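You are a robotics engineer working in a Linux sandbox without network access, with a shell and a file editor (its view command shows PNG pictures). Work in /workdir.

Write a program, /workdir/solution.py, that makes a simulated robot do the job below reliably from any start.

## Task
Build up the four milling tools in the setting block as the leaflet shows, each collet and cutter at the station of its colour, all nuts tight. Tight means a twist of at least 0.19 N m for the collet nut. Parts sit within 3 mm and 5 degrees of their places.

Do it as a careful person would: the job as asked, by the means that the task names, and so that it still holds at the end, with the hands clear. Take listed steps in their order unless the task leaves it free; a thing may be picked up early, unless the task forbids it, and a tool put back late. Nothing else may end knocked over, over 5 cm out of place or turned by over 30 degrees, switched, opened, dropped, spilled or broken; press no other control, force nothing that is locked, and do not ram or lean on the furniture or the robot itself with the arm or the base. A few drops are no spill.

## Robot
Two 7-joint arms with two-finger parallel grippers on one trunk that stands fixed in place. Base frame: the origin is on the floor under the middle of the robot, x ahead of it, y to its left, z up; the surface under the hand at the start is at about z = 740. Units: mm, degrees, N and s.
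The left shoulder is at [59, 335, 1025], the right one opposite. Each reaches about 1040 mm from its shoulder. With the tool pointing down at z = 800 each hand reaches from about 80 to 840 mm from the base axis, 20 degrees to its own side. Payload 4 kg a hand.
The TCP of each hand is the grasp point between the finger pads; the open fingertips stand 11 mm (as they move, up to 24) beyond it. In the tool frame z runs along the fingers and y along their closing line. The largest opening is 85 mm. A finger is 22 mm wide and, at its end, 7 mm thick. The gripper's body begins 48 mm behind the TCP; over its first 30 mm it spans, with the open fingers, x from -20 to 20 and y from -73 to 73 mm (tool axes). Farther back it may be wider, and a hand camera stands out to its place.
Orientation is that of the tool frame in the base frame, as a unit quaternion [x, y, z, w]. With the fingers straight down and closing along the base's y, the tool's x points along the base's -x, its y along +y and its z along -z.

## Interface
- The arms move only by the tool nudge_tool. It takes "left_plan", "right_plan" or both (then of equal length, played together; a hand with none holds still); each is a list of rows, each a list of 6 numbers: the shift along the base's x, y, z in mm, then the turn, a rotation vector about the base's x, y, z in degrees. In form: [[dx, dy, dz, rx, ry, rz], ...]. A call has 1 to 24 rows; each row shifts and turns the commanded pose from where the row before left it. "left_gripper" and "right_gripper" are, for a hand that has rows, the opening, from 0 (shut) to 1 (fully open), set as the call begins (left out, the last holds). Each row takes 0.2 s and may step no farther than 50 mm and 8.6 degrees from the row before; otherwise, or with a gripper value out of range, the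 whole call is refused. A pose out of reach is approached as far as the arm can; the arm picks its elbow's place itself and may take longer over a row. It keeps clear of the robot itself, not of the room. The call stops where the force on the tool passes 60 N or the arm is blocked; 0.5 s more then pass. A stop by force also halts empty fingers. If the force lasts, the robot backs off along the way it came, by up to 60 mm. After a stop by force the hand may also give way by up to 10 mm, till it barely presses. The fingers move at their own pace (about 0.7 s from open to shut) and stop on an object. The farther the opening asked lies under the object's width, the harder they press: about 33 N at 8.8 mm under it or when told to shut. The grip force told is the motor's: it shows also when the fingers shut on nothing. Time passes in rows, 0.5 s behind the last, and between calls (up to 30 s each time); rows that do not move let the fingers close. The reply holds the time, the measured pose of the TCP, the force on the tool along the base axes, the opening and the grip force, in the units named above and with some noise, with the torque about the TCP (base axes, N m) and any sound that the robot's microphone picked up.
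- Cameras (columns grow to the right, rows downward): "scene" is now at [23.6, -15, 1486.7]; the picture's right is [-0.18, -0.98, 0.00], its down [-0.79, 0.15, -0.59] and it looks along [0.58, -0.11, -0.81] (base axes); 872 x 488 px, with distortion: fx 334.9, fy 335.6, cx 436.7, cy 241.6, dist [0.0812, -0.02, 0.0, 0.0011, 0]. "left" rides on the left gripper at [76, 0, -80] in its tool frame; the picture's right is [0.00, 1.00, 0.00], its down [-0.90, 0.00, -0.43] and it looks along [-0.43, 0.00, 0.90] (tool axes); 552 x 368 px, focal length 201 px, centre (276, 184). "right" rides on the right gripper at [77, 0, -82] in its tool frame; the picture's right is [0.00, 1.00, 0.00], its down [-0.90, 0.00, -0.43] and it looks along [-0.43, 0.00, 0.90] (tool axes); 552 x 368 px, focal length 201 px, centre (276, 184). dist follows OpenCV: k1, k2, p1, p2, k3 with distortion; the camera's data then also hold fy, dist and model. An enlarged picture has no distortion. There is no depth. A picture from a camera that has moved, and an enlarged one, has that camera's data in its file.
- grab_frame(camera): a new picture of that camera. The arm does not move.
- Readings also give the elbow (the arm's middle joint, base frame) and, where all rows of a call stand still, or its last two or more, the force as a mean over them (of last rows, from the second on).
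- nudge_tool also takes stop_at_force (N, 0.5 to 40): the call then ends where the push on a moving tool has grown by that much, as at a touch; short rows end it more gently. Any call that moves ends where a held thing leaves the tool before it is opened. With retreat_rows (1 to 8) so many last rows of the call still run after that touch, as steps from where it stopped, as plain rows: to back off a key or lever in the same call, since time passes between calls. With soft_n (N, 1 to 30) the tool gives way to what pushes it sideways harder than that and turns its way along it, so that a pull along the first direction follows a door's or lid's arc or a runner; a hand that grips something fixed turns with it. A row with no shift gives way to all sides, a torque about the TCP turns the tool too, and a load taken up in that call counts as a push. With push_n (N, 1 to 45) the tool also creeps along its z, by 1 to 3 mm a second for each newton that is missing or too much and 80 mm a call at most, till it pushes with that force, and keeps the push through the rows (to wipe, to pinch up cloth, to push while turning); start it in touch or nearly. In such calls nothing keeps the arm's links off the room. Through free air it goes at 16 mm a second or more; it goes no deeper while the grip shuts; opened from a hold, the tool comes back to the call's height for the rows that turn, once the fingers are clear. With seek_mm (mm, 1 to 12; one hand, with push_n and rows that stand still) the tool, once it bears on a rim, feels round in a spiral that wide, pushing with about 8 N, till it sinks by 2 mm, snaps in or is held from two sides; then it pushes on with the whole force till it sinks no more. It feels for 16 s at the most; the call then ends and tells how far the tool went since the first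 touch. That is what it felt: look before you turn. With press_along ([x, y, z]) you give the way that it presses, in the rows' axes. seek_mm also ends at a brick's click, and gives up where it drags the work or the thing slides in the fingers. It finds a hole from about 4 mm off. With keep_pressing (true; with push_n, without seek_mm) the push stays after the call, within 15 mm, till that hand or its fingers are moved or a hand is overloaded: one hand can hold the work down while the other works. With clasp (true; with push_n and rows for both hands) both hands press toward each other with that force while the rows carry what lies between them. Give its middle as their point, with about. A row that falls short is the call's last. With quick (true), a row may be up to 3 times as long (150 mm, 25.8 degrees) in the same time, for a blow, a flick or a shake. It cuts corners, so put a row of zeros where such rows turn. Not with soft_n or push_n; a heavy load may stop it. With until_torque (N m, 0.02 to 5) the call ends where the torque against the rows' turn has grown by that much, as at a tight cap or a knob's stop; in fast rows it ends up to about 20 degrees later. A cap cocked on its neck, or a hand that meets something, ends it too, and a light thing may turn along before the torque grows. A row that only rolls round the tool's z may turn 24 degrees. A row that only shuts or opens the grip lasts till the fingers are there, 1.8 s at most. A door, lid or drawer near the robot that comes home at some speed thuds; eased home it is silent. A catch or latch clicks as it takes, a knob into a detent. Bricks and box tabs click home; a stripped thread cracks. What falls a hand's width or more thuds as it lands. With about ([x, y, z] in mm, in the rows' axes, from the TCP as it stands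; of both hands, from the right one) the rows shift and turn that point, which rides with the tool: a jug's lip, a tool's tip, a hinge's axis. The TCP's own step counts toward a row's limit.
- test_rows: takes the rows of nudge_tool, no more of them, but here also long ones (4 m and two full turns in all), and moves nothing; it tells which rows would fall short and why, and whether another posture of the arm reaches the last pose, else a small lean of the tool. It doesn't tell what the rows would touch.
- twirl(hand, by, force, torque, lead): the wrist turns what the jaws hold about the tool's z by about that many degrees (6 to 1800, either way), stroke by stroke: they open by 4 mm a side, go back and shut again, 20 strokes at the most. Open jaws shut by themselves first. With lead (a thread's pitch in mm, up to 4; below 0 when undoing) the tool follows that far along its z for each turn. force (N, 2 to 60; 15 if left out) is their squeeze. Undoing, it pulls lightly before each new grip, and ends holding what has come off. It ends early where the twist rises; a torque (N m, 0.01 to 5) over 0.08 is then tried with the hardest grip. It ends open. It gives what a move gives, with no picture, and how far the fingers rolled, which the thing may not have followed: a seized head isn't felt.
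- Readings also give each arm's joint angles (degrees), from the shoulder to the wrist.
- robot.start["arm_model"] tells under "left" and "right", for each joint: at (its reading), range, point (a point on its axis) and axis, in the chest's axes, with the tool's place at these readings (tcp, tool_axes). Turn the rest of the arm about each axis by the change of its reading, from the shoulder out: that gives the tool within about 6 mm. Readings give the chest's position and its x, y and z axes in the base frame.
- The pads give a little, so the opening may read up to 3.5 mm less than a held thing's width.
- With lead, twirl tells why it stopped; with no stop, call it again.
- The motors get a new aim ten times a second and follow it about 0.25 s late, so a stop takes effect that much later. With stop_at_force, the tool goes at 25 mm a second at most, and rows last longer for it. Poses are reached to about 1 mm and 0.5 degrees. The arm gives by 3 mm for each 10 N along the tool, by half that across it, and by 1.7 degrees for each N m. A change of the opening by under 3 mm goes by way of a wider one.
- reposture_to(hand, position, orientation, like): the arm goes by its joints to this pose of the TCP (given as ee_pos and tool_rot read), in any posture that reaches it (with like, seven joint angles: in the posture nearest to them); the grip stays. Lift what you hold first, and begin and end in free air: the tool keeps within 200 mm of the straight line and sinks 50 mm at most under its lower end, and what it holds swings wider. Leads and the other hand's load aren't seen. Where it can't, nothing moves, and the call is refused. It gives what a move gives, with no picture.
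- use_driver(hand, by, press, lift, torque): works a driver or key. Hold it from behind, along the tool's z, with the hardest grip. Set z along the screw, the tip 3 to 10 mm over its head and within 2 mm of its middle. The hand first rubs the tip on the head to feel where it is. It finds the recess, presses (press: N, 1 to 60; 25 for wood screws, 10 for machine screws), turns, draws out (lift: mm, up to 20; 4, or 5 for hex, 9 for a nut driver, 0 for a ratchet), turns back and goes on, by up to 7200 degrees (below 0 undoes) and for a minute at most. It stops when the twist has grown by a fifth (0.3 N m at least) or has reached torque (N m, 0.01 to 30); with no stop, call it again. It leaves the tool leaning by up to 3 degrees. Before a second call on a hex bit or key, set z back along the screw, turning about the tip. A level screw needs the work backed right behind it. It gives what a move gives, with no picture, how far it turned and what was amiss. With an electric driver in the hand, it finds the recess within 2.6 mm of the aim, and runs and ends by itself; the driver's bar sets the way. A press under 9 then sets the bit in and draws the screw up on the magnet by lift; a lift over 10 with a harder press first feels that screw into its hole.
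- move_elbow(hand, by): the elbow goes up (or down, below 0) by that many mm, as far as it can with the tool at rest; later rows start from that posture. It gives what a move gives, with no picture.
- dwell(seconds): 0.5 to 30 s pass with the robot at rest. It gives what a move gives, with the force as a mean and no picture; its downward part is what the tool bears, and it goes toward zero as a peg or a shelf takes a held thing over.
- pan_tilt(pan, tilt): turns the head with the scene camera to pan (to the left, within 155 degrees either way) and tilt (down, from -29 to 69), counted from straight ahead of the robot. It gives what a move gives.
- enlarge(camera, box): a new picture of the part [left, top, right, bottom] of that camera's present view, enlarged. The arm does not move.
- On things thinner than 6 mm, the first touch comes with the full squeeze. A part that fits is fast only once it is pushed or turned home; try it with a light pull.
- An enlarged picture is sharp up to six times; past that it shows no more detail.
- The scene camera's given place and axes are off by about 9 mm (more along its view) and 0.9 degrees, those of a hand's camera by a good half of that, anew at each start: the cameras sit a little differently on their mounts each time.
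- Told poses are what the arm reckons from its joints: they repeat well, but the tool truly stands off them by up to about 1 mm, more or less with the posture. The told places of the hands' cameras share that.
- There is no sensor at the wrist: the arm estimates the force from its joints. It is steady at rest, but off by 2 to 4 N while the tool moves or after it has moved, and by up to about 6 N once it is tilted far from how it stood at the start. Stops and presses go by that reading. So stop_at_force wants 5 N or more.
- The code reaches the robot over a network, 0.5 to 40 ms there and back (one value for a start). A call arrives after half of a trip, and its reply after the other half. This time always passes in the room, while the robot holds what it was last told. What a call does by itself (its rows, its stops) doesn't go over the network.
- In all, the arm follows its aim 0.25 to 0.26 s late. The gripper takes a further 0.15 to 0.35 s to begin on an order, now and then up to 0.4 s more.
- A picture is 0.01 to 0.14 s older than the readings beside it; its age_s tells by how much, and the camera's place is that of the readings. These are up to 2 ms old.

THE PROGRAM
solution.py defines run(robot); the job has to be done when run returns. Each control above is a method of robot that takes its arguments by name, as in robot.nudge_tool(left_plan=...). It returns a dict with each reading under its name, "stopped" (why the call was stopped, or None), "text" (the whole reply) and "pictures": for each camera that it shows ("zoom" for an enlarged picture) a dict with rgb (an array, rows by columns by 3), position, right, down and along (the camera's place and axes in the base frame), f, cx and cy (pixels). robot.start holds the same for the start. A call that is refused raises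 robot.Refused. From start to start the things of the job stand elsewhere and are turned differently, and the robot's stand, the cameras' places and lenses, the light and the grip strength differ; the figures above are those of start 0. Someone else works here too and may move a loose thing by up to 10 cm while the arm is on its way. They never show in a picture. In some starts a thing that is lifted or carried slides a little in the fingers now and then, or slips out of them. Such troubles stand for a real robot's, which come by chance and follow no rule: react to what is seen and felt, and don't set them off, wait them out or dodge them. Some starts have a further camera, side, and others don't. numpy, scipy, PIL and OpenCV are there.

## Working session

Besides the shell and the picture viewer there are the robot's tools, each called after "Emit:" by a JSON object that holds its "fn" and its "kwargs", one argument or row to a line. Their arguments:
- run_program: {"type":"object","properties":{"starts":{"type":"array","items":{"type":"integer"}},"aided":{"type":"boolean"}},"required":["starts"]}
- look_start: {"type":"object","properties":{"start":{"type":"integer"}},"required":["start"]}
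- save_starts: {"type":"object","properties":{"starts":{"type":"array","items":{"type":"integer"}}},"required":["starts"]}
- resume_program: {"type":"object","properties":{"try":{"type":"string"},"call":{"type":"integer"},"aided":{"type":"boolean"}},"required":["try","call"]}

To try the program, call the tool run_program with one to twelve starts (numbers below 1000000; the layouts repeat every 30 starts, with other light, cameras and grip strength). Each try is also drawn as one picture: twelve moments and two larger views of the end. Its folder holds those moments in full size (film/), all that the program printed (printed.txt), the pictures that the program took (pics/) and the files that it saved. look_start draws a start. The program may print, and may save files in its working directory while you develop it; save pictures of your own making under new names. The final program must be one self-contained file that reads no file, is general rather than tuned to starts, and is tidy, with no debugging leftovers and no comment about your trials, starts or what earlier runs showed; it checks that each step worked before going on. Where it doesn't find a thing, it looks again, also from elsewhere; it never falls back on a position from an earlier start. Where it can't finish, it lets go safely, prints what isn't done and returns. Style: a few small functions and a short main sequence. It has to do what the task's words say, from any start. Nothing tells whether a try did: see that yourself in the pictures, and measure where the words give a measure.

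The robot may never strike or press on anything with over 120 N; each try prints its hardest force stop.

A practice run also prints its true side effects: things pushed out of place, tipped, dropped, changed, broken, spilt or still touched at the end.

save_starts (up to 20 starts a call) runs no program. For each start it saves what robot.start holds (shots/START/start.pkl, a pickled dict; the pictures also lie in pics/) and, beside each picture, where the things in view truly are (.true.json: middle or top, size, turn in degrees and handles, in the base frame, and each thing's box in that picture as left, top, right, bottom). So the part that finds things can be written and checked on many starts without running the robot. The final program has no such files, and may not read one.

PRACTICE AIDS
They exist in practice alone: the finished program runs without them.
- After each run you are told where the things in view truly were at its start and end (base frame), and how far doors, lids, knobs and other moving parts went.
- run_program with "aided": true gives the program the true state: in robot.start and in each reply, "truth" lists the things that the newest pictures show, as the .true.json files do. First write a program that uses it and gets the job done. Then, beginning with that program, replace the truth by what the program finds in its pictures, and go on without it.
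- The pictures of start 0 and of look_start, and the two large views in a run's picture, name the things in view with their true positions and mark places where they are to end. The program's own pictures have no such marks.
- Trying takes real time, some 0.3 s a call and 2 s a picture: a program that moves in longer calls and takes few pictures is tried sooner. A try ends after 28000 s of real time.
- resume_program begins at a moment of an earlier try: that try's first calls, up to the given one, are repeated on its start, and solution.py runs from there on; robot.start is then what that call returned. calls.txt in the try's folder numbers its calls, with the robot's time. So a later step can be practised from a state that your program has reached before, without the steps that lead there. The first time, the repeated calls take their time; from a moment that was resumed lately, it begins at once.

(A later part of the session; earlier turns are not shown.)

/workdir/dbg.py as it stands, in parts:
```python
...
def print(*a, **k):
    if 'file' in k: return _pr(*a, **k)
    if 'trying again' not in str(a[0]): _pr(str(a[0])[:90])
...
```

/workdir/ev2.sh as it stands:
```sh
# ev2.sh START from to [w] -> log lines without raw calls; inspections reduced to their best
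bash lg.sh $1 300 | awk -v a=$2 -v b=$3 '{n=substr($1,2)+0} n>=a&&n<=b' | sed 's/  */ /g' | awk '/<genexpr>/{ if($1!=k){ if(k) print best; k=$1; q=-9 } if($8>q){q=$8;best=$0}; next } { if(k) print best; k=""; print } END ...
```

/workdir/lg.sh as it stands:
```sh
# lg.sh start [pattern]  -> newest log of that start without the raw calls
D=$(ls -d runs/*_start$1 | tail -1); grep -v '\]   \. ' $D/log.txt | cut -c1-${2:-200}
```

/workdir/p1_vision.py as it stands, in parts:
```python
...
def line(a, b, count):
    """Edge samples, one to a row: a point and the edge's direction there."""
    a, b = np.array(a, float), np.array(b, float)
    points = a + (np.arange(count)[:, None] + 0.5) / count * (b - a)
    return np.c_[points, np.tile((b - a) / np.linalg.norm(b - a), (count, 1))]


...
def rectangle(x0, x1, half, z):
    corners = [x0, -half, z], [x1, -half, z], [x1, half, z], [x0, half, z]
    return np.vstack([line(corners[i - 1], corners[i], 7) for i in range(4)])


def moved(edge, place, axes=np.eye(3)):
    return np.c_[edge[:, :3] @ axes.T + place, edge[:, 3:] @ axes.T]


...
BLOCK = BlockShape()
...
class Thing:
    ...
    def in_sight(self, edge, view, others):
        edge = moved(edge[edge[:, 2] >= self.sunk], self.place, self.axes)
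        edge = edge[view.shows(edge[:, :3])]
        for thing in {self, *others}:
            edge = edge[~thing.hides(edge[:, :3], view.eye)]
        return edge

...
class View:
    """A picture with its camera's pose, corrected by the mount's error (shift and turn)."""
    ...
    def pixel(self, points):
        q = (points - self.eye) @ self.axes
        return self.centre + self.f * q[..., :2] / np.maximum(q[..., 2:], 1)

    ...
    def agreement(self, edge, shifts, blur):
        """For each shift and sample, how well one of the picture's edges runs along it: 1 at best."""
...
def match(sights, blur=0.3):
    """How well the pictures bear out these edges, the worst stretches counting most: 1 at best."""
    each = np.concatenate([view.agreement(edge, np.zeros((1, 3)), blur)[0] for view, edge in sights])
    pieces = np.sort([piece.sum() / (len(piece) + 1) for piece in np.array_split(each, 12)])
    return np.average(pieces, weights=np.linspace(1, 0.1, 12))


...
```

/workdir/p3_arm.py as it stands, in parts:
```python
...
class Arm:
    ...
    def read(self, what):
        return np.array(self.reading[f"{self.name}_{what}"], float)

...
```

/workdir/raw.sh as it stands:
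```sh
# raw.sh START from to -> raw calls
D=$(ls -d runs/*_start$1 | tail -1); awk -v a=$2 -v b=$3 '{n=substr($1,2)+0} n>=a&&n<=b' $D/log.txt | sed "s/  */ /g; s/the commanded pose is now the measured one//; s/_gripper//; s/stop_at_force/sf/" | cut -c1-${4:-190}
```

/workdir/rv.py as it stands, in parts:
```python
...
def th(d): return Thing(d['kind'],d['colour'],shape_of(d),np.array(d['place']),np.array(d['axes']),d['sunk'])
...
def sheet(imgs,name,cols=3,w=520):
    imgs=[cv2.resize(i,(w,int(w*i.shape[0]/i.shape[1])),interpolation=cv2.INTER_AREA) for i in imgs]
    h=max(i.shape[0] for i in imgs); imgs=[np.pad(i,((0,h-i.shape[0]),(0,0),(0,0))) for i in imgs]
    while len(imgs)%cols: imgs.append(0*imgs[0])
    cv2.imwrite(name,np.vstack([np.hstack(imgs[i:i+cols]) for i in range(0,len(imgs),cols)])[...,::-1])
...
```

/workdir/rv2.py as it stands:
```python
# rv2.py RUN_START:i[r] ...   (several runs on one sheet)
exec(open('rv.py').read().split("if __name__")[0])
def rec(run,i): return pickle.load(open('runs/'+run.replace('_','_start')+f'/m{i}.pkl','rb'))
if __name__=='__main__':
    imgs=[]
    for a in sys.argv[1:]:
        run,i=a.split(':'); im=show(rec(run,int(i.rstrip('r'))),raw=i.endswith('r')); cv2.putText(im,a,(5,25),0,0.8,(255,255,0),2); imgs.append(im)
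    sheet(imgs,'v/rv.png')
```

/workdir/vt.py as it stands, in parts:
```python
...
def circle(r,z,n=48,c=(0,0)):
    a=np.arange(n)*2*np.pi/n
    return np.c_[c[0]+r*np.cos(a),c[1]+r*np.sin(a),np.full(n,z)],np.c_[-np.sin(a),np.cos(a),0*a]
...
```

Emit:
{"fn": "run_program", "kwargs": {
  "starts": [93,95,96,99,100,102,103,104],
  "aided": true
}}

```text
start 93: the program ran to its end; ended at 1020 s after 408 calls; force stops 0; side effects: none; picture: runs/018_start93/film.png
truly, at the start (base frame, mm): tool holder middle [654.0, -57.0, 780.0], turned 6.0 degrees; red collet middle [509.0, -579.0, 758.0], turned -157.0 degrees; twist drill middle [794.0, -563.0, 786.0], turned -58.0 degrees; tool holder middle [558.0, -299.0, 780.0], turned 114.0 degrees; blue collet middle [549.0, -457.0, 758.0], turned -132.0 degrees; end mill middle [847.0, -647.0, 786.0], turned -58.0 degrees; tool holder middle [761.0, -326.0, 780.0], turned -152.0 degrees; green collet middle [558.0, -620.0, 758.0], turned -10.0 degrees; ball mill middle [767.0, -520.0, 786.0], turned -58.0 degrees; tool holder middle [638.0, 217.0, 780.0], turned 170.0 degrees; yellow collet middle [444.0, -405.0, 758.0], turned -83.0 degrees; reamer middle [820.0, -605.0, 786.0], turned -58.0 degrees; collet nut middle [456.0, 161.0, 753.0], turned 113.0 degrees; collet nut middle [543.0, -9.0, 753.0], turned -103.0 degrees; collet nut middle [570.0, 115.0, 753.0], turned -146.0 degrees; collet nut middle [557.0, -221.0, 753.0], turned 39.0 degrees
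truly, at the end (base frame, mm): tool holder middle [680.0, -212.0, 793.0], turned 91.0 degrees; twist drill middle [680.0, -137.0, 844.0], turned -24.0 degrees; tool holder middle [680.0, -288.0, 793.0], turned 90.0 degrees; blue collet middle [680.0, -212.0, 828.0], turned -136.0 degrees; end mill middle [680.0, -212.0, 844.0], turned -68.0 degrees; tool holder middle [680.0, -364.0, 793.0], turned -90.0 degrees; ball mill middle [681.0, -288.0, 844.0], turned -58.0 degrees; tool holder middle [680.0, -136.0, 793.0], turned 91.0 degrees; yellow collet middle [680.0, -364.0, 828.0], turned -81.0 degrees; reamer middle [680.0, -364.0, 844.0], turned -59.0 degrees; collet nut middle [680.0, -136.0, 838.0], turned -168.0 degrees; collet nut middle [680.0, -288.0, 838.0], turned 4.0 degrees; collet nut middle [680.0, -212.0, 838.0], turned 34.0 degrees; collet nut middle [680.0, -364.0, 838.0], turned -158.0 degrees; collet rack middle [630.0, -560.0, 748.0], turned -90.0 degrees; shank rack middle [806.0, -584.0, 754.0], turned -58.0 degrees

start 95: the program ran to its end; ended at 1020 s after 400 calls; force stops 0; side effects: none; picture: runs/018_start95/film.png
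truly, at the start (base frame, mm): tool holder middle [828.0, 111.0, 780.0], turned -20.0 degrees; red collet middle [417.0, -526.0, 758.0], turned 127.0 degrees; twist drill middle [715.0, -432.0, 786.0], turned -65.0 degrees; tool holder middle [392.0, -24.0, 780.0], turned 117.0 degrees; blue collet middle [526.0, -290.0, 758.0], turned 166.0 degrees; end mill middle [757.0, -523.0, 786.0], turned -65.0 degrees; tool holder middle [739.0, -231.0, 780.0], turned 37.0 degrees; green collet middle [659.0, -595.0, 758.0], turned -47.0 degrees; ball mill middle [695.0, -386.0, 786.0], turned -65.0 degrees; tool holder middle [737.0, -98.0, 780.0], turned -155.0 degrees; yellow collet middle [442.0, -397.0, 758.0], turned -54.0 degrees; reamer middle [736.0, -477.0, 786.0], turned -65.0 degrees; collet nut middle [541.0, 140.0, 753.0], turned -92.0 degrees; collet nut middle [395.0, 87.0, 753.0], turned -97.0 degrees; collet nut middle [499.0, 14.0, 753.0], turned 81.0 degrees; collet nut middle [571.0, -6.0, 753.0], turned -84.0 degrees
truly, at the end (base frame, mm): tool holder middle [630.0, -86.0, 793.0], turned -89.0 degrees; twist drill middle [630.0, -86.0, 844.0], turned -64.0 degrees; tool holder middle [630.0, -162.0, 793.0], turned 91.0 degrees; blue collet middle [630.0, -161.0, 828.0], turned 171.0 degrees; end mill middle [630.0, -161.0, 844.0], turned -32.0 degrees; tool holder middle [630.0, -315.0, 793.0], turned 88.0 degrees; ball mill middle [630.0, -239.0, 844.0], turned -67.0 degrees; tool holder middle [630.0, -238.0, 793.0], turned -90.0 degrees; yellow collet middle [630.0, -315.0, 828.0], turned -56.0 degrees; reamer middle [630.0, -315.0, 844.0], turned -67.0 degrees; collet nut middle [630.0, -86.0, 838.0], turned 88.0 degrees; collet nut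 middle [630.0, -162.0, 838.0], turned 16.0 degrees; collet nut middle [630.0, -238.0, 838.0], turned -101.0 degrees; collet nut middle [630.0, -315.0, 838.0], turned -40.0 degrees; collet rack middle [580.0, -510.0, 748.0], turned -90.0 degrees; shank rack middle [725.0, -455.0, 754.0], turned -65.0 degrees

start 96: the program ran to its end; ended at 1062 s after 417 calls; force stops 0; side effects: none; picture: runs/018_start96/film.png
truly, at the start (base frame, mm): tool holder middle [623.0, 321.0, 780.0], turned -58.0 degrees; red collet middle [624.0, -479.0, 758.0], turned 73.0 degrees; twist drill middle [769.0, -464.0, 786.0], turned -115.0 degrees; tool holder middle [741.0, -43.0, 780.0], turned -81.0 degrees; blue collet middle [515.0, -288.0, 758.0], turned 54.0 degrees; end mill middle [726.0, -554.0, 786.0], turned -115.0 degrees; tool holder middle [523.0, -196.0, 780.0], turned -21.0 degrees; green collet middle [517.0, -647.0, 758.0], turned -62.0 degrees; ball mill middle [790.0, -419.0, 786.0], turned -115.0 degrees; tool holder middle [401.0, 152.0, 780.0], turned 156.0 degrees; yellow collet middle [491.0, -414.0, 758.0], turned -98.0 degrees; reamer middle [747.0, -509.0, 786.0], turned -115.0 degrees; collet nut middle [490.0, 325.0, 753.0], turned 121.0 degrees; collet nut middle [494.0, 211.0, 753.0], turned -6.0 degrees; collet nut middle [565.0, 142.0, 753.0], turned -72.0 degrees; collet nut middle [341.0, -45.0, 753.0], turned 25.0 degrees
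truly, at the end (base frame, mm): tool holder middle [630.0, -37.0, 793.0], turned -90.0 degrees; red collet middle [631.0, -37.0, 828.0], turned 76.0 degrees; twist drill middle [631.0, -37.0, 844.0], turned -115.0 degrees; tool holder middle [630.0, -188.0, 793.0], turned -92.0 degrees; blue collet middle [630.0, -112.0, 828.0], turned 50.0 degrees; end mill middle [631.0, -112.0, 844.0], turned -57.0 degrees; tool holder middle [630.0, -264.0, 793.0], turned -91.0 degrees; green collet middle [630.0, -188.0, 828.0], turned -67.0 degrees; ball mill middle [630.0, -188.0, 844.0], turned -119.0 degrees; tool holder middle [630.0, -112.0, 793.0], turned 88.0 degrees; yellow collet middle [630.0, -263.0, 828.0], turned -98.0 degrees; reamer middle [630.0, -264.0, 844.0], turned -115.0 degrees; collet nut middle [630.0, -37.0, 838.0], turned -170.0 degrees; collet nut middle [630.0, -112.0, 838.0], turned 103.0 degrees; collet nut middle [630.0, -188.0, 838.0], turned 98.0 degrees; collet nut middle [630.0, -264.0, 838.0], turned 113.0 degrees

start 99: the program ran to its end; ended at 1093 s after 437 calls; force stops 0; side effects: none; picture: runs/018_start99/film.png
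truly, at the start (base frame, mm): tool holder middle [533.0, -136.0, 780.0], turned -64.0 degrees; red collet middle [629.0, -516.0, 762.0], turned -90.0 degrees; twist drill middle [737.0, -476.0, 786.0], turned -65.0 degrees; tool holder middle [527.0, 295.0, 780.0], turned 12.0 degrees; blue collet middle [420.0, -372.0, 758.0], turned -170.0 degrees; end mill middle [779.0, -567.0, 786.0], turned -65.0 degrees; tool holder middle [680.0, 287.0, 780.0], turned 39.0 degrees; green collet middle [656.0, -641.0, 758.0], turned -72.0 degrees; ball mill middle [716.0, -430.0, 786.0], turned -65.0 degrees; tool holder middle [815.0, -160.0, 780.0], turned 158.0 degrees; yellow collet middle [494.0, -523.0, 758.0], turned 86.0 degrees; reamer middle [758.0, -521.0, 786.0], turned -65.0 degrees; collet nut middle [475.0, 176.0, 753.0], turned 109.0 degrees; collet nut middle [588.0, 174.0, 753.0], turned -90.0 degrees; collet nut middle [448.0, 46.0, 753.0], turned -138.0 degrees; collet nut middle [602.0, -2.0, 753.0], turned -6.0 degrees
truly, at the end (base frame, mm): tool holder middle [680.0, -238.0, 793.0], turned -90.0 degrees; red collet middle [680.0, -86.0, 828.0], turned -101.0 degrees; twist drill middle [679.0, -86.0, 844.0], turned -24.0 degrees; tool holder middle [680.0, -86.0, 793.0], turned -89.0 degrees; blue collet middle [680.0, -162.0, 828.0], turned -170.0 degrees; end mill middle [680.0, -162.0, 844.0], turned -43.0 degrees; tool holder middle [680.0, -162.0, 793.0], turned 91.0 degrees; green collet middle [680.0, -238.0, 828.0], turned -74.0 degrees; ball mill middle [681.0, -238.0, 844.0], turned -66.0 degrees; tool holder middle [680.0, -314.0, 793.0], turned 90.0 degrees; yellow collet middle [681.0, -314.0, 828.0], turned 88.0 degrees; reamer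 middle [681.0, -314.0, 844.0], turned -64.0 degrees; collet nut middle [680.0, -86.0, 838.0], turned -146.0 degrees; collet nut middle [680.0, -162.0, 838.0], turned 113.0 degrees; collet nut middle [680.0, -238.0, 838.0], turned -35.0 degrees; collet nut middle [680.0, -314.0, 838.0], turned 78.0 degrees

start 100: the program ran to its end; ended at 1015 s after 396 calls; force stops 0; side effects: none; picture: runs/018_start100/film.png
truly, at the start (base frame, mm): tool holder middle [440.0, -153.0, 780.0], turned -176.0 degrees; red collet middle [401.0, -423.0, 758.0], turned -133.0 degrees; twist drill middle [739.0, -503.0, 786.0], turned -83.0 degrees; tool holder middle [664.0, 255.0, 780.0], turned 133.0 degrees; blue collet middle [496.0, -395.0, 758.0], turned 95.0 degrees; end mill middle [752.0, -602.0, 786.0], turned -83.0 degrees; tool holder middle [855.0, 78.0, 780.0], turned 120.0 degrees; green collet middle [489.0, -597.0, 758.0], turned -2.0 degrees; ball mill middle [733.0, -453.0, 786.0], turned -83.0 degrees; tool holder middle [765.0, -299.0, 780.0], turned -146.0 degrees; yellow collet middle [419.0, -363.0, 758.0], turned -13.0 degrees; reamer middle [746.0, -552.0, 786.0], turned -83.0 degrees; collet nut middle [415.0, 169.0, 753.0], turned 123.0 degrees; collet nut middle [502.0, 92.0, 753.0], turned 162.0 degrees; collet nut middle [450.0, 20.0, 753.0], turned -96.0 degrees; collet nut middle [523.0, -58.0, 753.0], turned -153.0 degrees
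truly, at the end (base frame, mm): tool holder middle [630.0, -238.0, 793.0], turned 90.0 degrees; red collet middle [630.0, -86.0, 828.0], turned -129.0 degrees; twist drill middle [630.0, -87.0, 844.0], turned -80.0 degrees; tool holder middle [630.0, -86.0, 793.0], turned 90.0 degrees; blue collet middle [630.0, -162.0, 828.0], turned 95.0 degrees; end mill middle [630.0, -162.0, 844.0], turned -44.0 degrees; tool holder middle [630.0, -162.0, 793.0], turned 89.0 degrees; green collet middle [630.0, -238.0, 828.0], turned -5.0 degrees; ball mill middle [630.0, -238.0, 844.0], turned -84.0 degrees; tool holder middle [630.0, -314.0, 793.0], turned -91.0 degrees; yellow collet middle [631.0, -314.0, 828.0], turned -14.0 degrees; reamer middle [631.0, -314.0, 844.0], turned -84.0 degrees; collet nut middle [630.0, -86.0, 838.0], turned -54.0 degrees; collet nut middle [630.0, -162.0, 838.0], turned -92.0 degrees; collet nut middle [630.0, -238.0, 838.0], turned 40.0 degrees; collet nut middle [630.0, -314.0, 838.0], turned -37.0 degrees

start 102: the program ran to its end; ended at 1082 s after 412 calls; force stops 0; side effects: none; picture: runs/018_start102/film.png
truly, at the start (base frame, mm): tool holder middle [619.0, 278.0, 780.0], turned -64.0 degrees; red collet middle [603.0, -454.0, 758.0], turned 40.0 degrees; twist drill middle [718.0, -501.0, 786.0], turned -104.0 degrees; tool holder middle [735.0, 176.0, 780.0], turned -47.0 degrees; blue collet middle [478.0, -349.0, 758.0], turned 43.0 degrees; end mill middle [694.0, -598.0, 786.0], turned -104.0 degrees; tool holder middle [706.0, -125.0, 780.0], turned 111.0 degrees; green collet middle [429.0, -604.0, 758.0], turned 54.0 degrees; ball mill middle [729.0, -452.0, 786.0], turned -104.0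 degrees; tool holder middle [652.0, -34.0, 780.0], turned -176.0 degrees; yellow collet middle [443.0, -469.0, 758.0], turned 87.0 degrees; reamer middle [706.0, -550.0, 786.0], turned -104.0 degrees; collet nut middle [452.0, 324.0, 753.0], turned 168.0 degrees; collet nut middle [357.0, 195.0, 753.0], turned 87.0 degrees; collet nut middle [487.0, 103.0, 753.0], turned -117.0 degrees; collet nut middle [488.0, -115.0, 753.0], turned -48.0 degrees
truly, at the end (base frame, mm): tool holder middle [580.0, -86.0, 793.0], turned -89.0 degrees; twist drill middle [580.0, -87.0, 844.0], turned -100.0 degrees; tool holder middle [580.0, -162.0, 793.0], turned -89.0 degrees; end mill middle [581.0, -163.0, 844.0], turned -61.0 degrees; tool holder middle [580.0, -315.0, 793.0], turned 90.0 degrees; ball mill middle [580.0, -239.0, 844.0], turned -108.0 degrees; tool holder middle [580.0, -239.0, 793.0], turned 90.0 degrees; yellow collet middle [580.0, -315.0, 828.0], turned 84.0 degrees; reamer middle [580.0, -315.0, 844.0], turned -104.0 degrees; collet nut middle [580.0, -86.0, 838.0], turned -118.0 degrees; collet nut middle [580.0, -162.0, 838.0], turned -160.0 degrees; collet nut middle [580.0, -239.0, 838.0], turned -3.0 degrees; collet nut middle [580.0, -315.0, 838.0], turned -167.0 degrees; collet rack middle [530.0, -510.0, 748.0], turned -90.0 degrees; shank rack middle [711.0, -525.0, 754.0], turned -104.0 degrees

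start 103: the program ran to its end; ended at 1023 s after 396 calls; force stops 0; side effects: none; picture: runs/018_start103/film.png
truly, at the start (base frame, mm): tool holder middle [316.0, 162.0, 780.0], turned -94.0 degrees; red collet middle [396.0, -337.0, 758.0], turned -98.0 degrees; twist drill middle [634.0, -415.0, 786.0], turned -84.0 degrees; tool holder middle [842.0, 211.0, 780.0], turned -120.0 degrees; blue collet middle [541.0, -295.0, 758.0], turned 53.0 degrees; end mill middle [646.0, -514.0, 786.0], turned -84.0 degrees; tool holder middle [713.0, -50.0, 780.0], turned -55.0 degrees; green collet middle [383.0, -430.0, 758.0], turned 162.0 degrees; ball mill middle [629.0, -365.0, 786.0], turned -84.0 degrees; tool holder middle [722.0, -243.0, 780.0], turned -4.0 degrees; yellow collet middle [332.0, -319.0, 758.0], turned -154.0 degrees; reamer middle [640.0, -464.0, 786.0], turned -84.0 degrees; collet nut middle [402.0, 281.0, 753.0], turned 13.0 degrees; collet nut middle [520.0, 252.0, 753.0], turned -168.0 degrees; collet nut middle [477.0, -10.0, 753.0], turned 139.0 degrees; collet nut middle [520.0, 134.0, 753.0], turned -102.0 degrees
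truly, at the end (base frame, mm): tool holder middle [580.0, -62.0, 793.0], turned -90.0 degrees; twist drill middle [579.0, 15.0, 844.0], turned -91.0 degrees; tool holder middle [580.0, 14.0, 793.0], turned -90.0 degrees; end mill middle [581.0, -62.0, 844.0], turned -85.0 degrees; tool holder middle [580.0, -138.0, 793.0], turned -92.0 degrees; ball mill middle [580.0, -137.0, 844.0], turned -85.0 degrees; tool holder middle [580.0, -214.0, 793.0], turned 90.0 degrees; yellow collet middle [581.0, -214.0, 828.0], turned -132.0 degrees; reamer middle [581.0, -214.0, 844.0], turned -84.0 degrees; collet nut middle [580.0, 14.0, 838.0], turned 121.0 degrees; collet nut middle [580.0, -62.0, 838.0], turned -64.0 degrees; collet nut middle [580.0, -214.0, 838.0], turned -64.0 degrees; collet nut middle [580.0, -138.0, 838.0], turned -9.0 degrees; collet rack middle [530.0, -410.0, 748.0], turned -90.0 degrees; shank rack middle [637.0, -439.0, 754.0], turned -84.0 degrees

start 104: the program ran to its end; ended at 1035 s after 401 calls; force stops 0; side effects: none; picture: runs/018_start104/film.png
truly, at the start (base frame, mm): tool holder middle [726.0, 275.0, 780.0], turned 83.0 degrees; red collet middle [565.0, -535.0, 758.0], turned -160.0 degrees; twist drill middle [750.0, -418.0, 786.0], turned -113.0 degrees; tool holder middle [820.0, -56.0, 780.0], turned 66.0 degrees; blue collet middle [491.0, -322.0, 758.0], turned 93.0 degrees; end mill middle [712.0, -511.0, 786.0], turned -113.0 degrees; tool holder middle [604.0, 336.0, 780.0], turned -55.0 degrees; green collet middle [719.0, -578.0, 758.0], turned -2.0 degrees; ball mill middle [769.0, -372.0, 786.0], turned -113.0 degrees; tool holder middle [599.0, -268.0, 780.0], turned 146.0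 degrees; yellow collet middle [508.0, -449.0, 758.0], turned -24.0 degrees; reamer middle [731.0, -464.0, 786.0], turned -113.0 degrees; collet nut middle [584.0, 235.0, 753.0], turned -168.0 degrees; collet nut middle [593.0, 94.0, 753.0], turned -80.0 degrees; collet nut middle [440.0, 48.0, 753.0], turned 177.0 degrees; collet nut middle [484.0, -84.0, 753.0], turned 89.0 degrees
truly, at the end (base frame, mm): tool holder middle [680.0, -162.0, 793.0], turned 90.0 degrees; twist drill middle [681.0, -85.0, 844.0], turned -105.0 degrees; tool holder middle [680.0, -238.0, 793.0], turned 92.0 degrees; end mill middle [681.0, -162.0, 844.0], turned -111.0 degrees; tool holder middle [680.0, -86.0, 793.0], turned -89.0 degrees; ball mill middle [680.0, -238.0, 844.0], turned -112.0 degrees; tool holder middle [680.0, -314.0, 793.0], turned 89.0 degrees; yellow collet middle [680.0, -314.0, 828.0], turned -23.0 degrees; reamer middle [680.0, -314.0, 844.0], turned -111.0 degrees; collet nut middle [680.0, -86.0, 838.0], turned -39.0 degrees; collet nut middle [680.0, -162.0, 838.0], turned 89.0 degrees; collet nut middle [680.0, -238.0, 838.0], turned -14.0 degrees; collet nut middle [680.0, -314.0, 838.0], turned -159.0 degrees; collet rack middle [630.0, -510.0, 748.0], turned -90.0 degrees; shank rack middle [740.0, -441.0, 754.0], turned -113.0 degrees
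```

```bash
cd /workdir; for s in 93 95 96 99 100 102 103 104; do echo == $s; grep "^.\{0,12\} X \|notyet\|END" runs/018_start$s/log.txt | cut -c1-150; cat runs/018_start$s/printed.txt | head -5; done; grep "twirl" runs/018_start93/log.txt | cut -c1-420 | head -8
```

```text
== 93
[408 1020] END real 2123 cpu 114 MB 369
== 95
[400 1020] END real 2190 cpu 108 MB 361
== 96
[304 429] X transfer the nut slipped out of the fingers
[417 1062] END real 2259 cpu 137 MB 364
== 99
[159 203] notyet holder yellow
[162 211] X transfer the holder has been turned
[165 217] X transfer the holder has been turned
[170 226] X transfer the holder has been turned
[437 1093] END real 2338 cpu 122 MB 367
== 100
[396 1015] END real 2122 cpu 114 MB 369
== 102
[103 119] X transfer the holder is not where it was
[412 1082] END real 2327 cpu 194 MB 366
== 103
[396 1023] END real 2242 cpu 110 MB 363
== 104
[401 1034] END real 2212 cpu 107 MB 365
[326 514]   . twirl r 1 [0 0 0] {'by': 1800, 'lead': 1.5, 'torque': 0.35} -> [ 679.7 -136.7  851.6] F [0.7 0.8 0.4] w 59.6 J [  27   57   27   51  -24   75 -154]  ['fingers rolled: 900.0', 'strokes: 6']
[327 568]   . twirl r 1 [0 0 0] {'by': 1800, 'lead': 1.5, 'torque': 0.35} -> [ 679.3 -136.5  849.9] F [0.8 0.3 1.6] w 59.1 J [15 56 -5 51  3 72 -2] STOP ['fingers rolled: 409.0', 'strokes: 5', 'stopped: the twist at the wrist rose to the torque asked for']
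[351 671]   . twirl r 1 [0 0 0] {'by': 1800, 'lead': 1.5, 'torque': 0.35} -> [ 679.5 -212.8  852.2] F [0.8 0.8 1. ] w 59.9 J [  25   55   36   60  -31   72 -162]  ['fingers rolled: 920.0', 'strokes: 6']
[352 713]   . twirl r 1 [0 0 0] {'by': 1800, 'lead': 1.5, 'torque': 0.35} -> [ 679.6 -212.1  851.3] F [1.4 0.3 0.4] w 59.9 J [  20   53   23   59  -20   69 -107] STOP ['fingers rolled: 322.0', 'strokes: 4', 'stopped: the twist at the wrist rose to the torque asked for']
[379 819]   . twirl r 1 [0 0 0] {'by': 1800, 'lead': 1.5, 'torque': 0.35} -> [ 680.5 -287.2  853.2] F [-0.1  0.1  0.9] w 58.0 J [  20   55   39   62  -33   72 -164]  ['fingers rolled: 930.0', 'strokes: 6']
[380 872]   . twirl r 1 [0 0 0] {'by': 1800, 'lead': 1.5, 'torque': 0.35} -> [ 679.6 -287.5  852.6] F [ 0.6 -0.6  1. ] w 58.5 J [ 2 51 -4 61  4 66  9] STOP ['fingers rolled: 399.0', 'strokes: 5', 'stopped: the twist at the wrist rose to the torque asked for']
[404 972]   . twirl r 1 [0 0 0] {'by': 1800, 'lead': 1.5, 'torque': 0.35} -> [ 680.3 -364.8  852.4] F [ 0.3  1.4 -0.1] w 59.6 J [  12   55   38   61  -33   73 -157]  ['fingers rolled: 930.0', 'strokes: 6']
[405 1014]   . twirl r 1 [0 0 0] {'by': 1800, 'lead': 1.5, 'torque': 0.35} -> [ 679.8 -364.4  851.1] F [ 0.5  0.1 -0.1] w 58.8 J [   7   53   25   62  -21   68 -101] STOP ['fingers rolled: 322.0', 'strokes: 4', 'stopped: the twist at the wrist rose to the torque asked for']
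```

View /workdir/runs/018_start99/film.png

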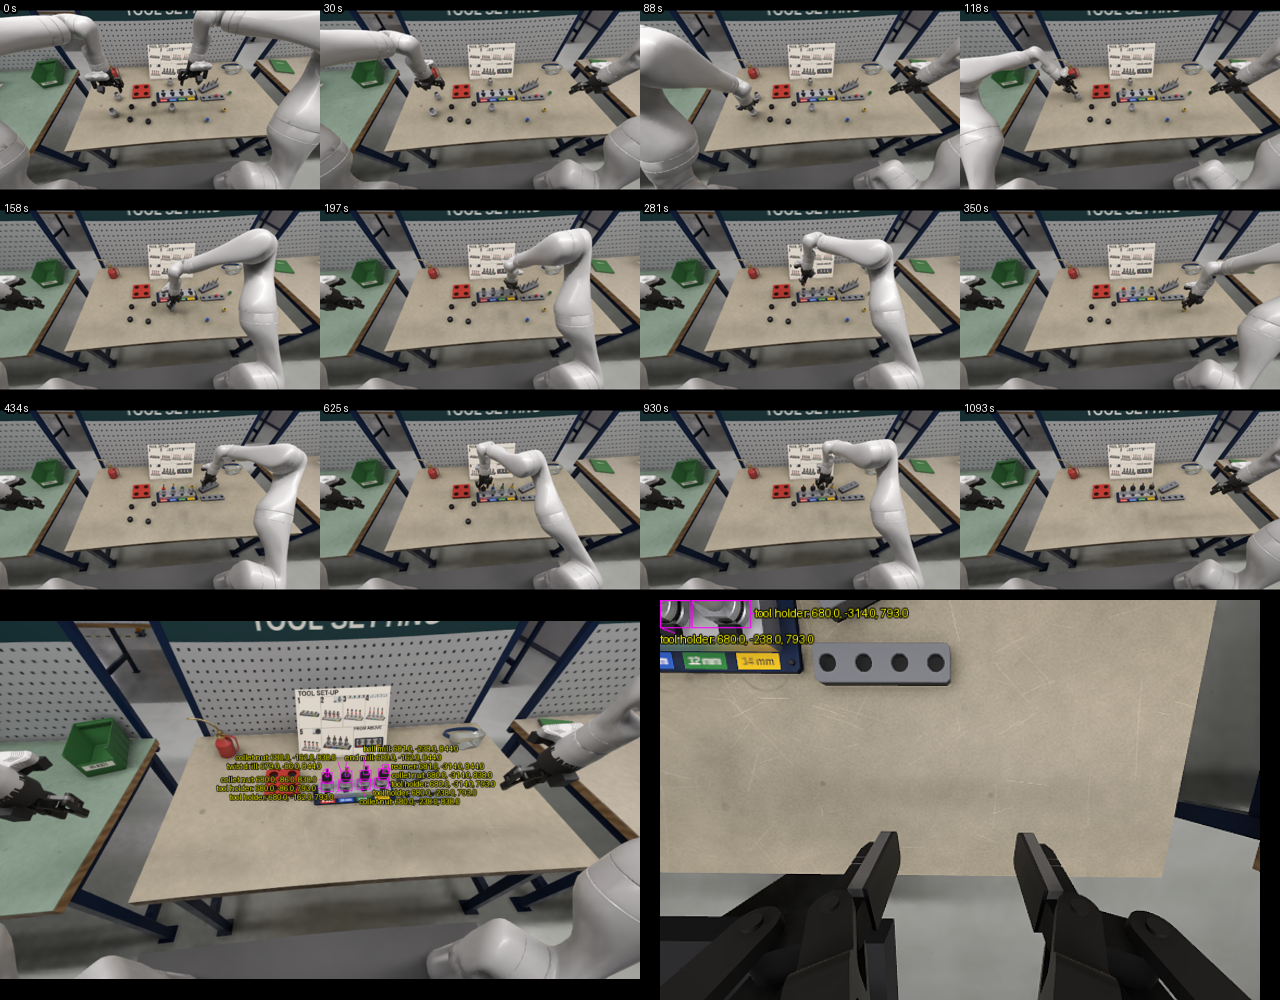

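```bash
cd /workdir && bash ev2.sh 99 125 190 200; bash raw.sh 99 133 159 200 | grep -v " M "
```

```text
[126 154] M 8 sight holder q 0.64 p 1.00 moved [-0.7 -0.3 1.5] at [ 532. -136.5 740.4] err [-1. -0.5 0.9] tilt 0.0/0 yaw 0.1
[132 163] M 9 check_load holder q 0.60 p 0.24 moved [0.4 0.2 0. ] at [ 680.5 -239.2 810.9] err [-0.6 -0.1 0.4] tilt 0.2/0 yaw -0.3
[132 163] LOAD 1.38 1.38 slid [0.1 0.1 0. ] swung 0
[138 171] gap 0.6
[141 173] DONE holder green
[142 173] PLAN holder steel right [ 812.3 -162. 813.5 30. 24. 0. ] [ 677. -311.7 827.4 -38.7 24. 0. ] seat
[144 180] M 12 sight holder q 0.83 p 0.94 moved [-1.4 -0.1 1. ] at [ 814.1 -160.3 740. ] err [-0.9 -0.3 0.5] tilt 0.0/0 yaw 1.4
[150 191] M 13 check_load holder q 0.75 p 0.60 moved [ 0.5 -0.1 -0.2] at [ 681.5 -314.2 811.3] err [0. 0. 0.8] tilt 0.7/0 yaw 2.8
[150 191] LOAD 1.69 1.69 slid [0.6 0.2 0.8] swung 0
[151 191] M 14 check_station block q 0.21 p 0.00 moved [ 3.8 -4. -0.1] at [ 684. -204. 778.9] 
[156 200] gap 2.6
[159 203] M 15 seated holder q 0.33 p 0.85 moved [-1.8 -0.6 13.4] at [ 682.2 -318.6 766.4] err [ 2.8 -3.6 13.9] tilt 0.8/0 yaw 2.0
[159 203] notyet holder yellow
[160 203] PLAN holder steel right [ 682.2 -318.6 841.6 20. 0. 0. ] [ 684. -318. 828.2 20. 0. 0. ] seat
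[162 211] M 16 sight holder q 0.33 p 0.67 moved [ 5.8 4.4 -0.1] at [ 688. -314.2 766.3] err [ 8. 0.8 13.8] tilt 0.0/0 yaw -49.2
[162 211] X transfer the holder has been turned
[163 211] PLAN holder steel right [ 688. -314.2 841.5 -20. 0. 0. ] [ 684. -318. 828.2 31.2 0. 0. ] seat
[165 217] M 17 sight holder q 0.29 p 0.68 moved [-0.2 -1.1 -0.3] at [ 687.8 -315.3 766. ] err [ 7.8 -0.3 13.5] tilt 0.0/0 yaw 55.5
[165 217] X transfer the holder has been turned
[166 217] PLAN holder steel right [ 687.8 -315.3 841.2 60. 0. 0. ] [ 684. -318. 828.2 6.5 0. 0. ] seat
[168 225] M 18 sight holder q 0.38 p 0.68 moved [-5.6 7.2 -0.3] at [ 682.2 -308.1 765.7] err [ 2.2 6.9 13.2] tilt 0.0/0 yaw 55.0
[170 226] M 19 sight holder q 0.40 p 0.67 moved [-0.7 -0.3 -0.3] at [ 681.5 -308.4 765.4] err [ 1.5 6.6 12.9] tilt 0.0/0 yaw -3.8
[170 226] X transfer the holder has been turned
[171 226] PLAN holder steel right [ 681.5 -308.4 840.6 -60. 0. 0. ] [ 684. -318. 828.2 -54.2 0. 0. ] seat
[173 235] M 20 sight holder q 0.38 p 0.83 moved [ 0.9 -8.4 -0.3] at [ 682.4 -316.8 765.1] err [ 2.4 -1.8 12.6] tilt 0.0/0 yaw 14.4
[175 237] M 21 sight holder q 0.42 p 0.79 moved [ 0.3 -0.3 -0.5] at [ 682.7 -317.1 764.6] err [ 2.7 -2.1 12.1] tilt 0.0/0 yaw 8.7
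[181 246] M 22 check_load holder q 0.59 p 0.88 moved [-0.2 1.5 -2.2] at [ 684.7 -314.6 799.9] err [ 0.3 -0.1 0.4] tilt 0.9/0 yaw 6.6
[181 246] LOAD 1.06 1.06 slid [ -3. 0.6 -11.2] swung 1
[134 164] . nudge r 2 [-0.2 1.1 -4. ] -> [ 680.8 -238. 881.1] F [ 0.5 0.5 -4.9] w 31.2 J [ -2 54 -28 55 23 74 2] 
[135 166] . nudge r 7 [ 0. 0. -24.9] {'sf': 9} -> [ 680.3 -237.9 856.1] F [ 0.2 1.3 -5.1] w 31.2 J [ -2 55 -27 57 23 71 2] 
[136 167] . nudge r 1 [-0.3 -0.1 0.2] -> [ 680.8 -237.8 856.8] F [ 0.3 1.1 -5.3] w 31.2 J [ -2 55 -27 57 23 71 2] 
[137 168] . nudge r 1 [-0.7 -0.2 -0.3] -> [ 679.4 -238. 856.4] F [-0.2 0.8 -6.2] w 31.2 J [ -2 55 -27 58 23 71 2] 
[138 171] . nudge r 11 [ 0. 0. -30.1] {'sf': 9} -> [ 679.8 -238.1 827.9] F [-1.6 0.7 -2.2] w 31.2 J [ -2 57 -26 59 24 67 1] 
[138 171] gap 0.6
[139 172] . nudge r 1 [0. 0. 0.] {'right': 0.51} -> [ 679.9 -238.1 826.8] F [-0.6 1.2 -0.5] w 42.8 J [ -2 57 -26 59 24 67 1] 
[140 173] . nudge r 3 [ 0. 0. 43.] -> [ 678.9 -238.1 869.2] F [-1.4 0.9 -0.6] w 42.8 J [ -2 54 -27 57 23 72 2] 
[141 173] DONE holder green
[142 173] PLAN holder steel right [ 812.3 -162. 813.5 30. 24. 0. ] [ 677. -311.7 827.4 -38.7 24. 0. ] seat
[143 180] . nudge r 13 [133.4 76.1 -9.7] {'right': 0.54} -> [ 812.6 -162.6 860.3] F [ 0.2 1. -0.3] w 46.0 J [ -2 61 -32 50 25 50 8] 
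[145 181] . nudge r 2 [-1.7 0.4 0.2] -> [ 810.9 -161.2 859.7] F [0.6 1.3 0.3] w 46.0 J [ -2 61 -32 51 26 49 7] 
[146 184] . nudge r 12 [ 0. 0. -45.2] {'sf': 9} -> [ 811. -161.6 814.3] F [ 0. 2.3 -0.5] w 46.0 J [ -2 64 -30 53 26 44 7] 
[147 186] . nudge r 1 [0. 0. 0.] {'right': 0.0} -> [ 811.1 -162. 814.5] F [ 0.5 1.5 -0.1] w 32.0 J [ -2 64 -31 53 26 44 7] 
[149 191] . nudge r 22 [-133.8 -149.8 71. ] -> [ 677.4 -311.4 885. ] F [ 0. 2.3 -5.4] w 32.0 J [ 11 40 0 84 26 42 -68] 
[150 191] LOAD 1.69 1.69 slid [0.6 0.2 0.8] swung 0
[152 192] . nudge r 2 [ 3.3 -4.2 -3.9] -> [ 680.4 -316.2 881.4] F [-1. 2. -5.3] w 32.0 J [ 10 40 0 83 25 43 -67] 
[153 194] . nudge r 7 [ 0. 0. -25.3] {'sf': 9} -> [ 680.7 -315.9 856.2] F [-1.2 2.4 -4.9] w 32.0 J [ 10 43 1 84 26 40 -68] 
[154 197] . nudge r 11 [ 0. 0. -30.5] {'sf': 9} -> [ 679.9 -314.9 835.2] F [-2.5 1.5 -3.3] w 32.0 J [ 10 44 1 85 27 37 -70] STOP 
[155 199] . nudge r 5 [0. 0. 0.] {'push_n': 8, 'press_along': [0, 0, -1], 'about': [2.99, -1.98, -73.75]} -> [ 679. -314.8 831.4] F [-4.6 2.8 1. ] w 32.0 J [ 9 44 0 87 28 34 -68] 
[156 200] . nudge r 5 [0. 0. 0.] {'push_n': 8, 'press_along': [0, 0, -1], 'about': [3.51, -1.58, -73.74]} -> [ 679.1 -314. 829.3] F [-7.3 2.8 2.9] w 32.0 J [ 11 45 1 86 27 36 -70] 
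[156 200] gap 2.6
[157 202] . nudge r 1 [0. 0. 0.] {'right': 0.52} -> [ 679.2 -314.3 829.5] F [-0.6 0.1 -0.2] w 44.4 J [ 11 45 1 86 27 36 -70] 
[158 203] . nudge r 3 [ 0. 0. 45.9] -> [ 680.6 -315.6 872.1] F [-1.2 0.2 -1.3] w 44.4 J [ 10 41 1 84 26 41 -68] 
[159 203] notyet holder yellow
```

```bash
cd /workdir && python3 rv2.py 018_99:14 018_99:14r 018_99:10 018_99:15 018_99:16 018_99:21; grep -h "check_station block" runs/018_*/log.txt runs/017_*/log.txt | sed 's/.* q //; s/ p 0.00//; s/ at.*//' | sort -n | head -14; bash ev2.sh 99 181 215 200
```

```text
0.21 moved [ 3.8 -4.  -0.1]
0.35 moved [-0.3  0.6  0.1]
0.37 moved [-1.  -0.5  0. ]
0.42 moved [-1.3  0.4  0.3]
0.45 moved [-3.7  3.1  0.1]
0.47 moved [ 0.1  0.1 -0.1]
0.50 moved [-0.2  0.1 -0.1]
0.52 moved [-0.6  0.6 -0.3]
0.54 moved [-0.3  0.4  0.3]
0.54 moved [-1.6  0.4  0.3]
0.55 moved [-0.4  0.1 -0.1]
0.58 moved [-1.2 -1.  -0.1]
0.59 moved [-0.4  0.4  0.3]
0.62 moved [ 0.9 -1.   0.2]
[181 246] M 22 check_load holder q 0.59 p 0.88 moved [-0.2 1.5 -2.2] at [ 684.7 -314.6 799.9] err [ 0.3 -0.1 0.4] tilt 0.9/0 yaw 6.6
[181 246] LOAD 1.06 1.06 slid [ -3. 0.6 -11.2] swung 1
[192 260] gap 0.3
[195 262] DONE holder yellow
[196 262] PLAN collet red right [ 628.1 -517.8 787.9 60. 8. 0. ] [679.3 -88.7 855.7 50. 8. 0. ] seat
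[198 272] M 25 sight collet q 0.86 p 0.93 moved [-1.2 -0.5 1.3] at [ 628.1 -516.3 743.5] err [-0.9 -0.3 0. ] tilt 0.0/0
[204 281] M 26 check_load collet q 0.62 p 0.94 moved [-0.5 -0.3 0.2] at [681. -86.2 866.7] err [-1. -0.1 0.2] tilt 0.4/0
[204 281] LOAD 1.46 1.46 slid [-0.4 0.3 1.2] swung 0
[210 288] gap 4.1
[213 291] DONE collet red
[214 291] PLAN collet blue right [ 417.6 -373.5 786.8 20. 8. 0. ] [ 678.4 -163.3 855.7 20. 8. 0. ] seat
```

View /workdir/v/rv.png

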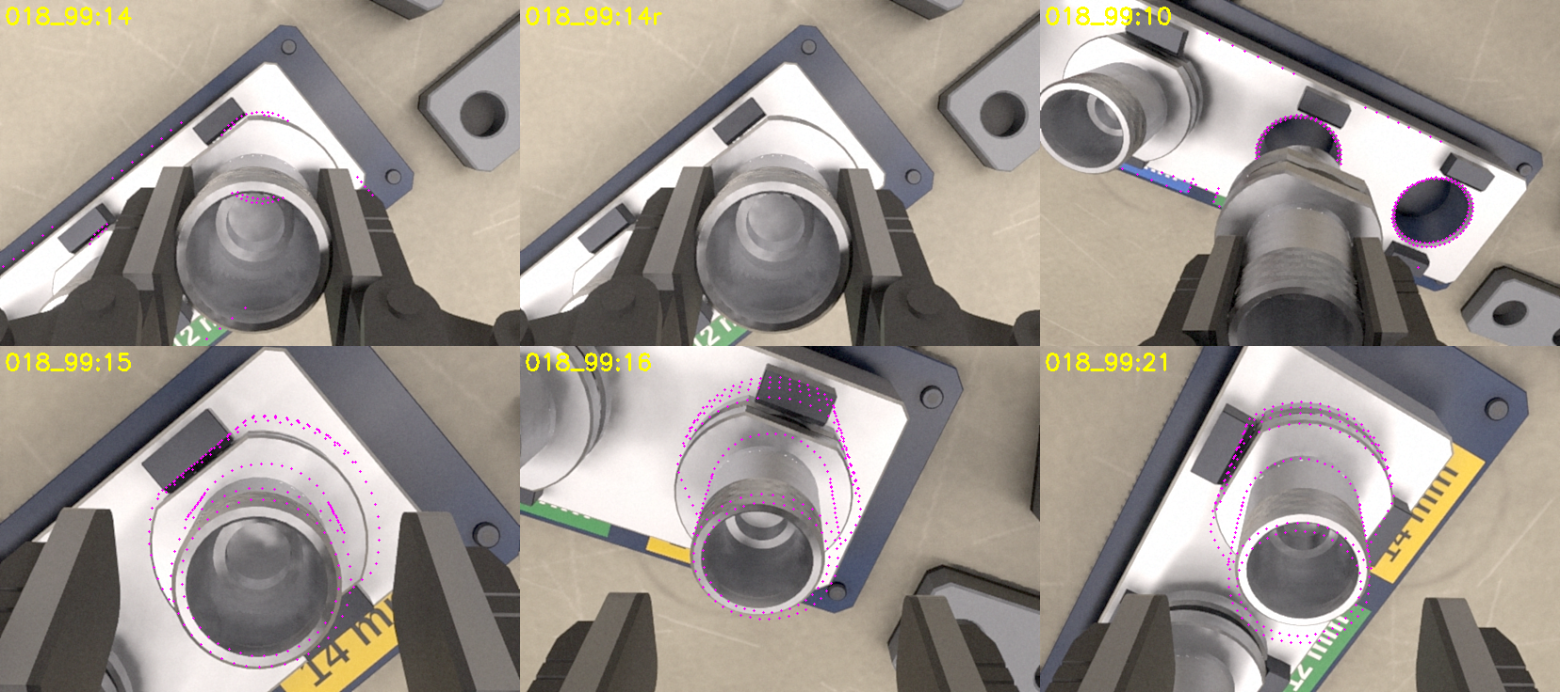

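```bash
cd /workdir && cat > t27.py <<'EOF'
exec(open('rv2.py').read().split("if __name__=='__main__':\n    imgs")[0])
import re
from scipy.optimize import minimize
R=[]
for f in sorted(glob.glob('runs/018_start*/log.txt')):
    run=f.split('/')[1].replace('_start','_')
    for l in open(f):
        m=re.match(r'\[(\d+) \d+\]\s+M (\d+) check_station block q (\S+)',l)
        if m and float(m[3])>0.6: r=rec(run,int(m[2])); R.append((View(*r['views'][0]),th(r['out'][0]),[th(d) for d in r['others']]))
print(len(R))
def keys(x0,x1,h,z): return np.vstack([moved(rectangle(s*x0,s*x1,h,z),p) for s in (1,-1) for p in BLOCK.stations.values()])
def ends(y,x): return np.vstack([line([-x,s*y,0],[x,s*y,0],12) for s in (1,-1)])
def score(e,blur): return np.mean(np.concatenate([v.agreement(b.in_sight(e,v,o),np.zeros((1,3)),blur)[0] for v,b,o in R[:14]]))
p=np.array([22.5,33,11.5,8.5])
for blur,st in ((0.8,1),(0.3,0.5),(0.2,0.25)):
    for it in range(2):
        for k in range(4):
            c=[p+np.eye(4)[k]*st*d for d in (-2,-1,0,1,2)]; s=[score(keys(*x),blur) for x in c]; p=c[np.argmax(s)]
    print(p,max(s))
print([(y,round(score(ends(y,26),0.2),2)) for y in np.arange(146,156,0.5)])
imgs=[]
for v,b,o in R[:6]:
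    im=v.rgb.copy()
    for u in v.pixel(b.in_sight(np.vstack([keys(*p),ends(150,26)]),v,o)[:,:3]): cv2.circle(im,tuple(np.int32(np.rint(u)).tolist()),1,(255,0,255),-1)
    imgs.append(im)
sheet(imgs,'v/rv.png')
EOF
python3 t27.py;  grep -h "check_station [^b]" runs/018_*/log.txt runs/014_*/log.txt | sed 's/.*check_station //; s/ at.*\] err/ err/' | sort -k3 -n | head -12
```

```text
25
[25.5 32.  10.5  8.5] 0.7429535
[24.5 32.5 10.5  8.5] 0.8208336
[24.75 32.75 10.5   8.5 ] 0.8286651
[(np.float64(146.0), np.float64(-0.01)), (np.float64(146.5), np.float64(-0.01)), (np.float64(147.0), np.float64(-0.0)), (np.float64(147.5), np.float64(0.03)), (np.float64(148.0), np.float64(0.59)), (np.float64(148.5), np.float64(0.97)), (np.float64(149.0), np.float64(0.99)), (np.float64(149.5), np.float64(0.99)), (np.float64(150.0), np.float64(0.87)), (np.float64(150.5), np.float64(0.54)), (np.float64(151.0), np.float64(0.16)), (np.float64(151.5), np.float64(0.03)), (np.float64(152.0), np.float64(0.11)), (np.float64(152.5), np.float64(0.14)), (np.float64(153.0), np.float64(0.14)), (np.float64(153.5), np.float64(0.11)), (np.float64(154.0), np.float64(0.1)), (np.float64(154.5), np.float64(0.19)), (np.float64(155.0), np.float64(0.35)), (np.float64(155.5), np.float64(0.4))]
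collet q 0.09 p 0.00 moved [ 2.2 -0.2 -0. ] err [ 3.  -0.1  0.5] tilt 0.0/0
cutter q 0.31 p 0.51 moved [ 1.5 -4.6  0.1] err [ -2.4  13.  -36.9] tilt 0.0/17
cutter q 0.52 p 0.00 moved [-0.   0.   0.3] err [-1.5 -0.1  0.3] tilt 0.0/0
cutter q 0.55 p 0.42 moved [ 0.9 -0.3  0.2] err [ 0.7 -0.4  0.2] tilt 0.0/0
cutter q 0.56 p 0.46 moved [-0.5 -0.1 -0. ] err [-0.8  0.6 -0. ] tilt 0.0/0
cutter q 0.56 p 0.50 moved [-0.6 -0.2  0.3] err [-0.1  0.8  0.3] tilt 0.0/0
cutter q 0.58 p 0.46 moved [-0.5 -0.7  0.1] err [-0.6 -0.1  0.1] tilt 0.0/0
cutter q 0.58 p 0.59 moved [-0.2 -0.2  0.1] err [-1.6  0.7  0.1] tilt 0.0/0
cutter q 0.58 p 0.67 moved [ 0.5 -0.7  0.3] err [-0.4  0.7  0.3] tilt 0.0/0
cutter q 0.58 p 0.69 moved [-0.4 -0.4  0.3] err [-1.1 -0.5  0.3] tilt 0.0/0
cutter q 0.58 p 0.79 moved [-0.1  0.   0. ] err [-0.9  0.3  0. ] tilt 0.0/0
cutter q 0.58 p 0.81 moved [ 0.6 -0.6  0.2] err [-0.9 -0.   0.2] tilt 0.0/0
```

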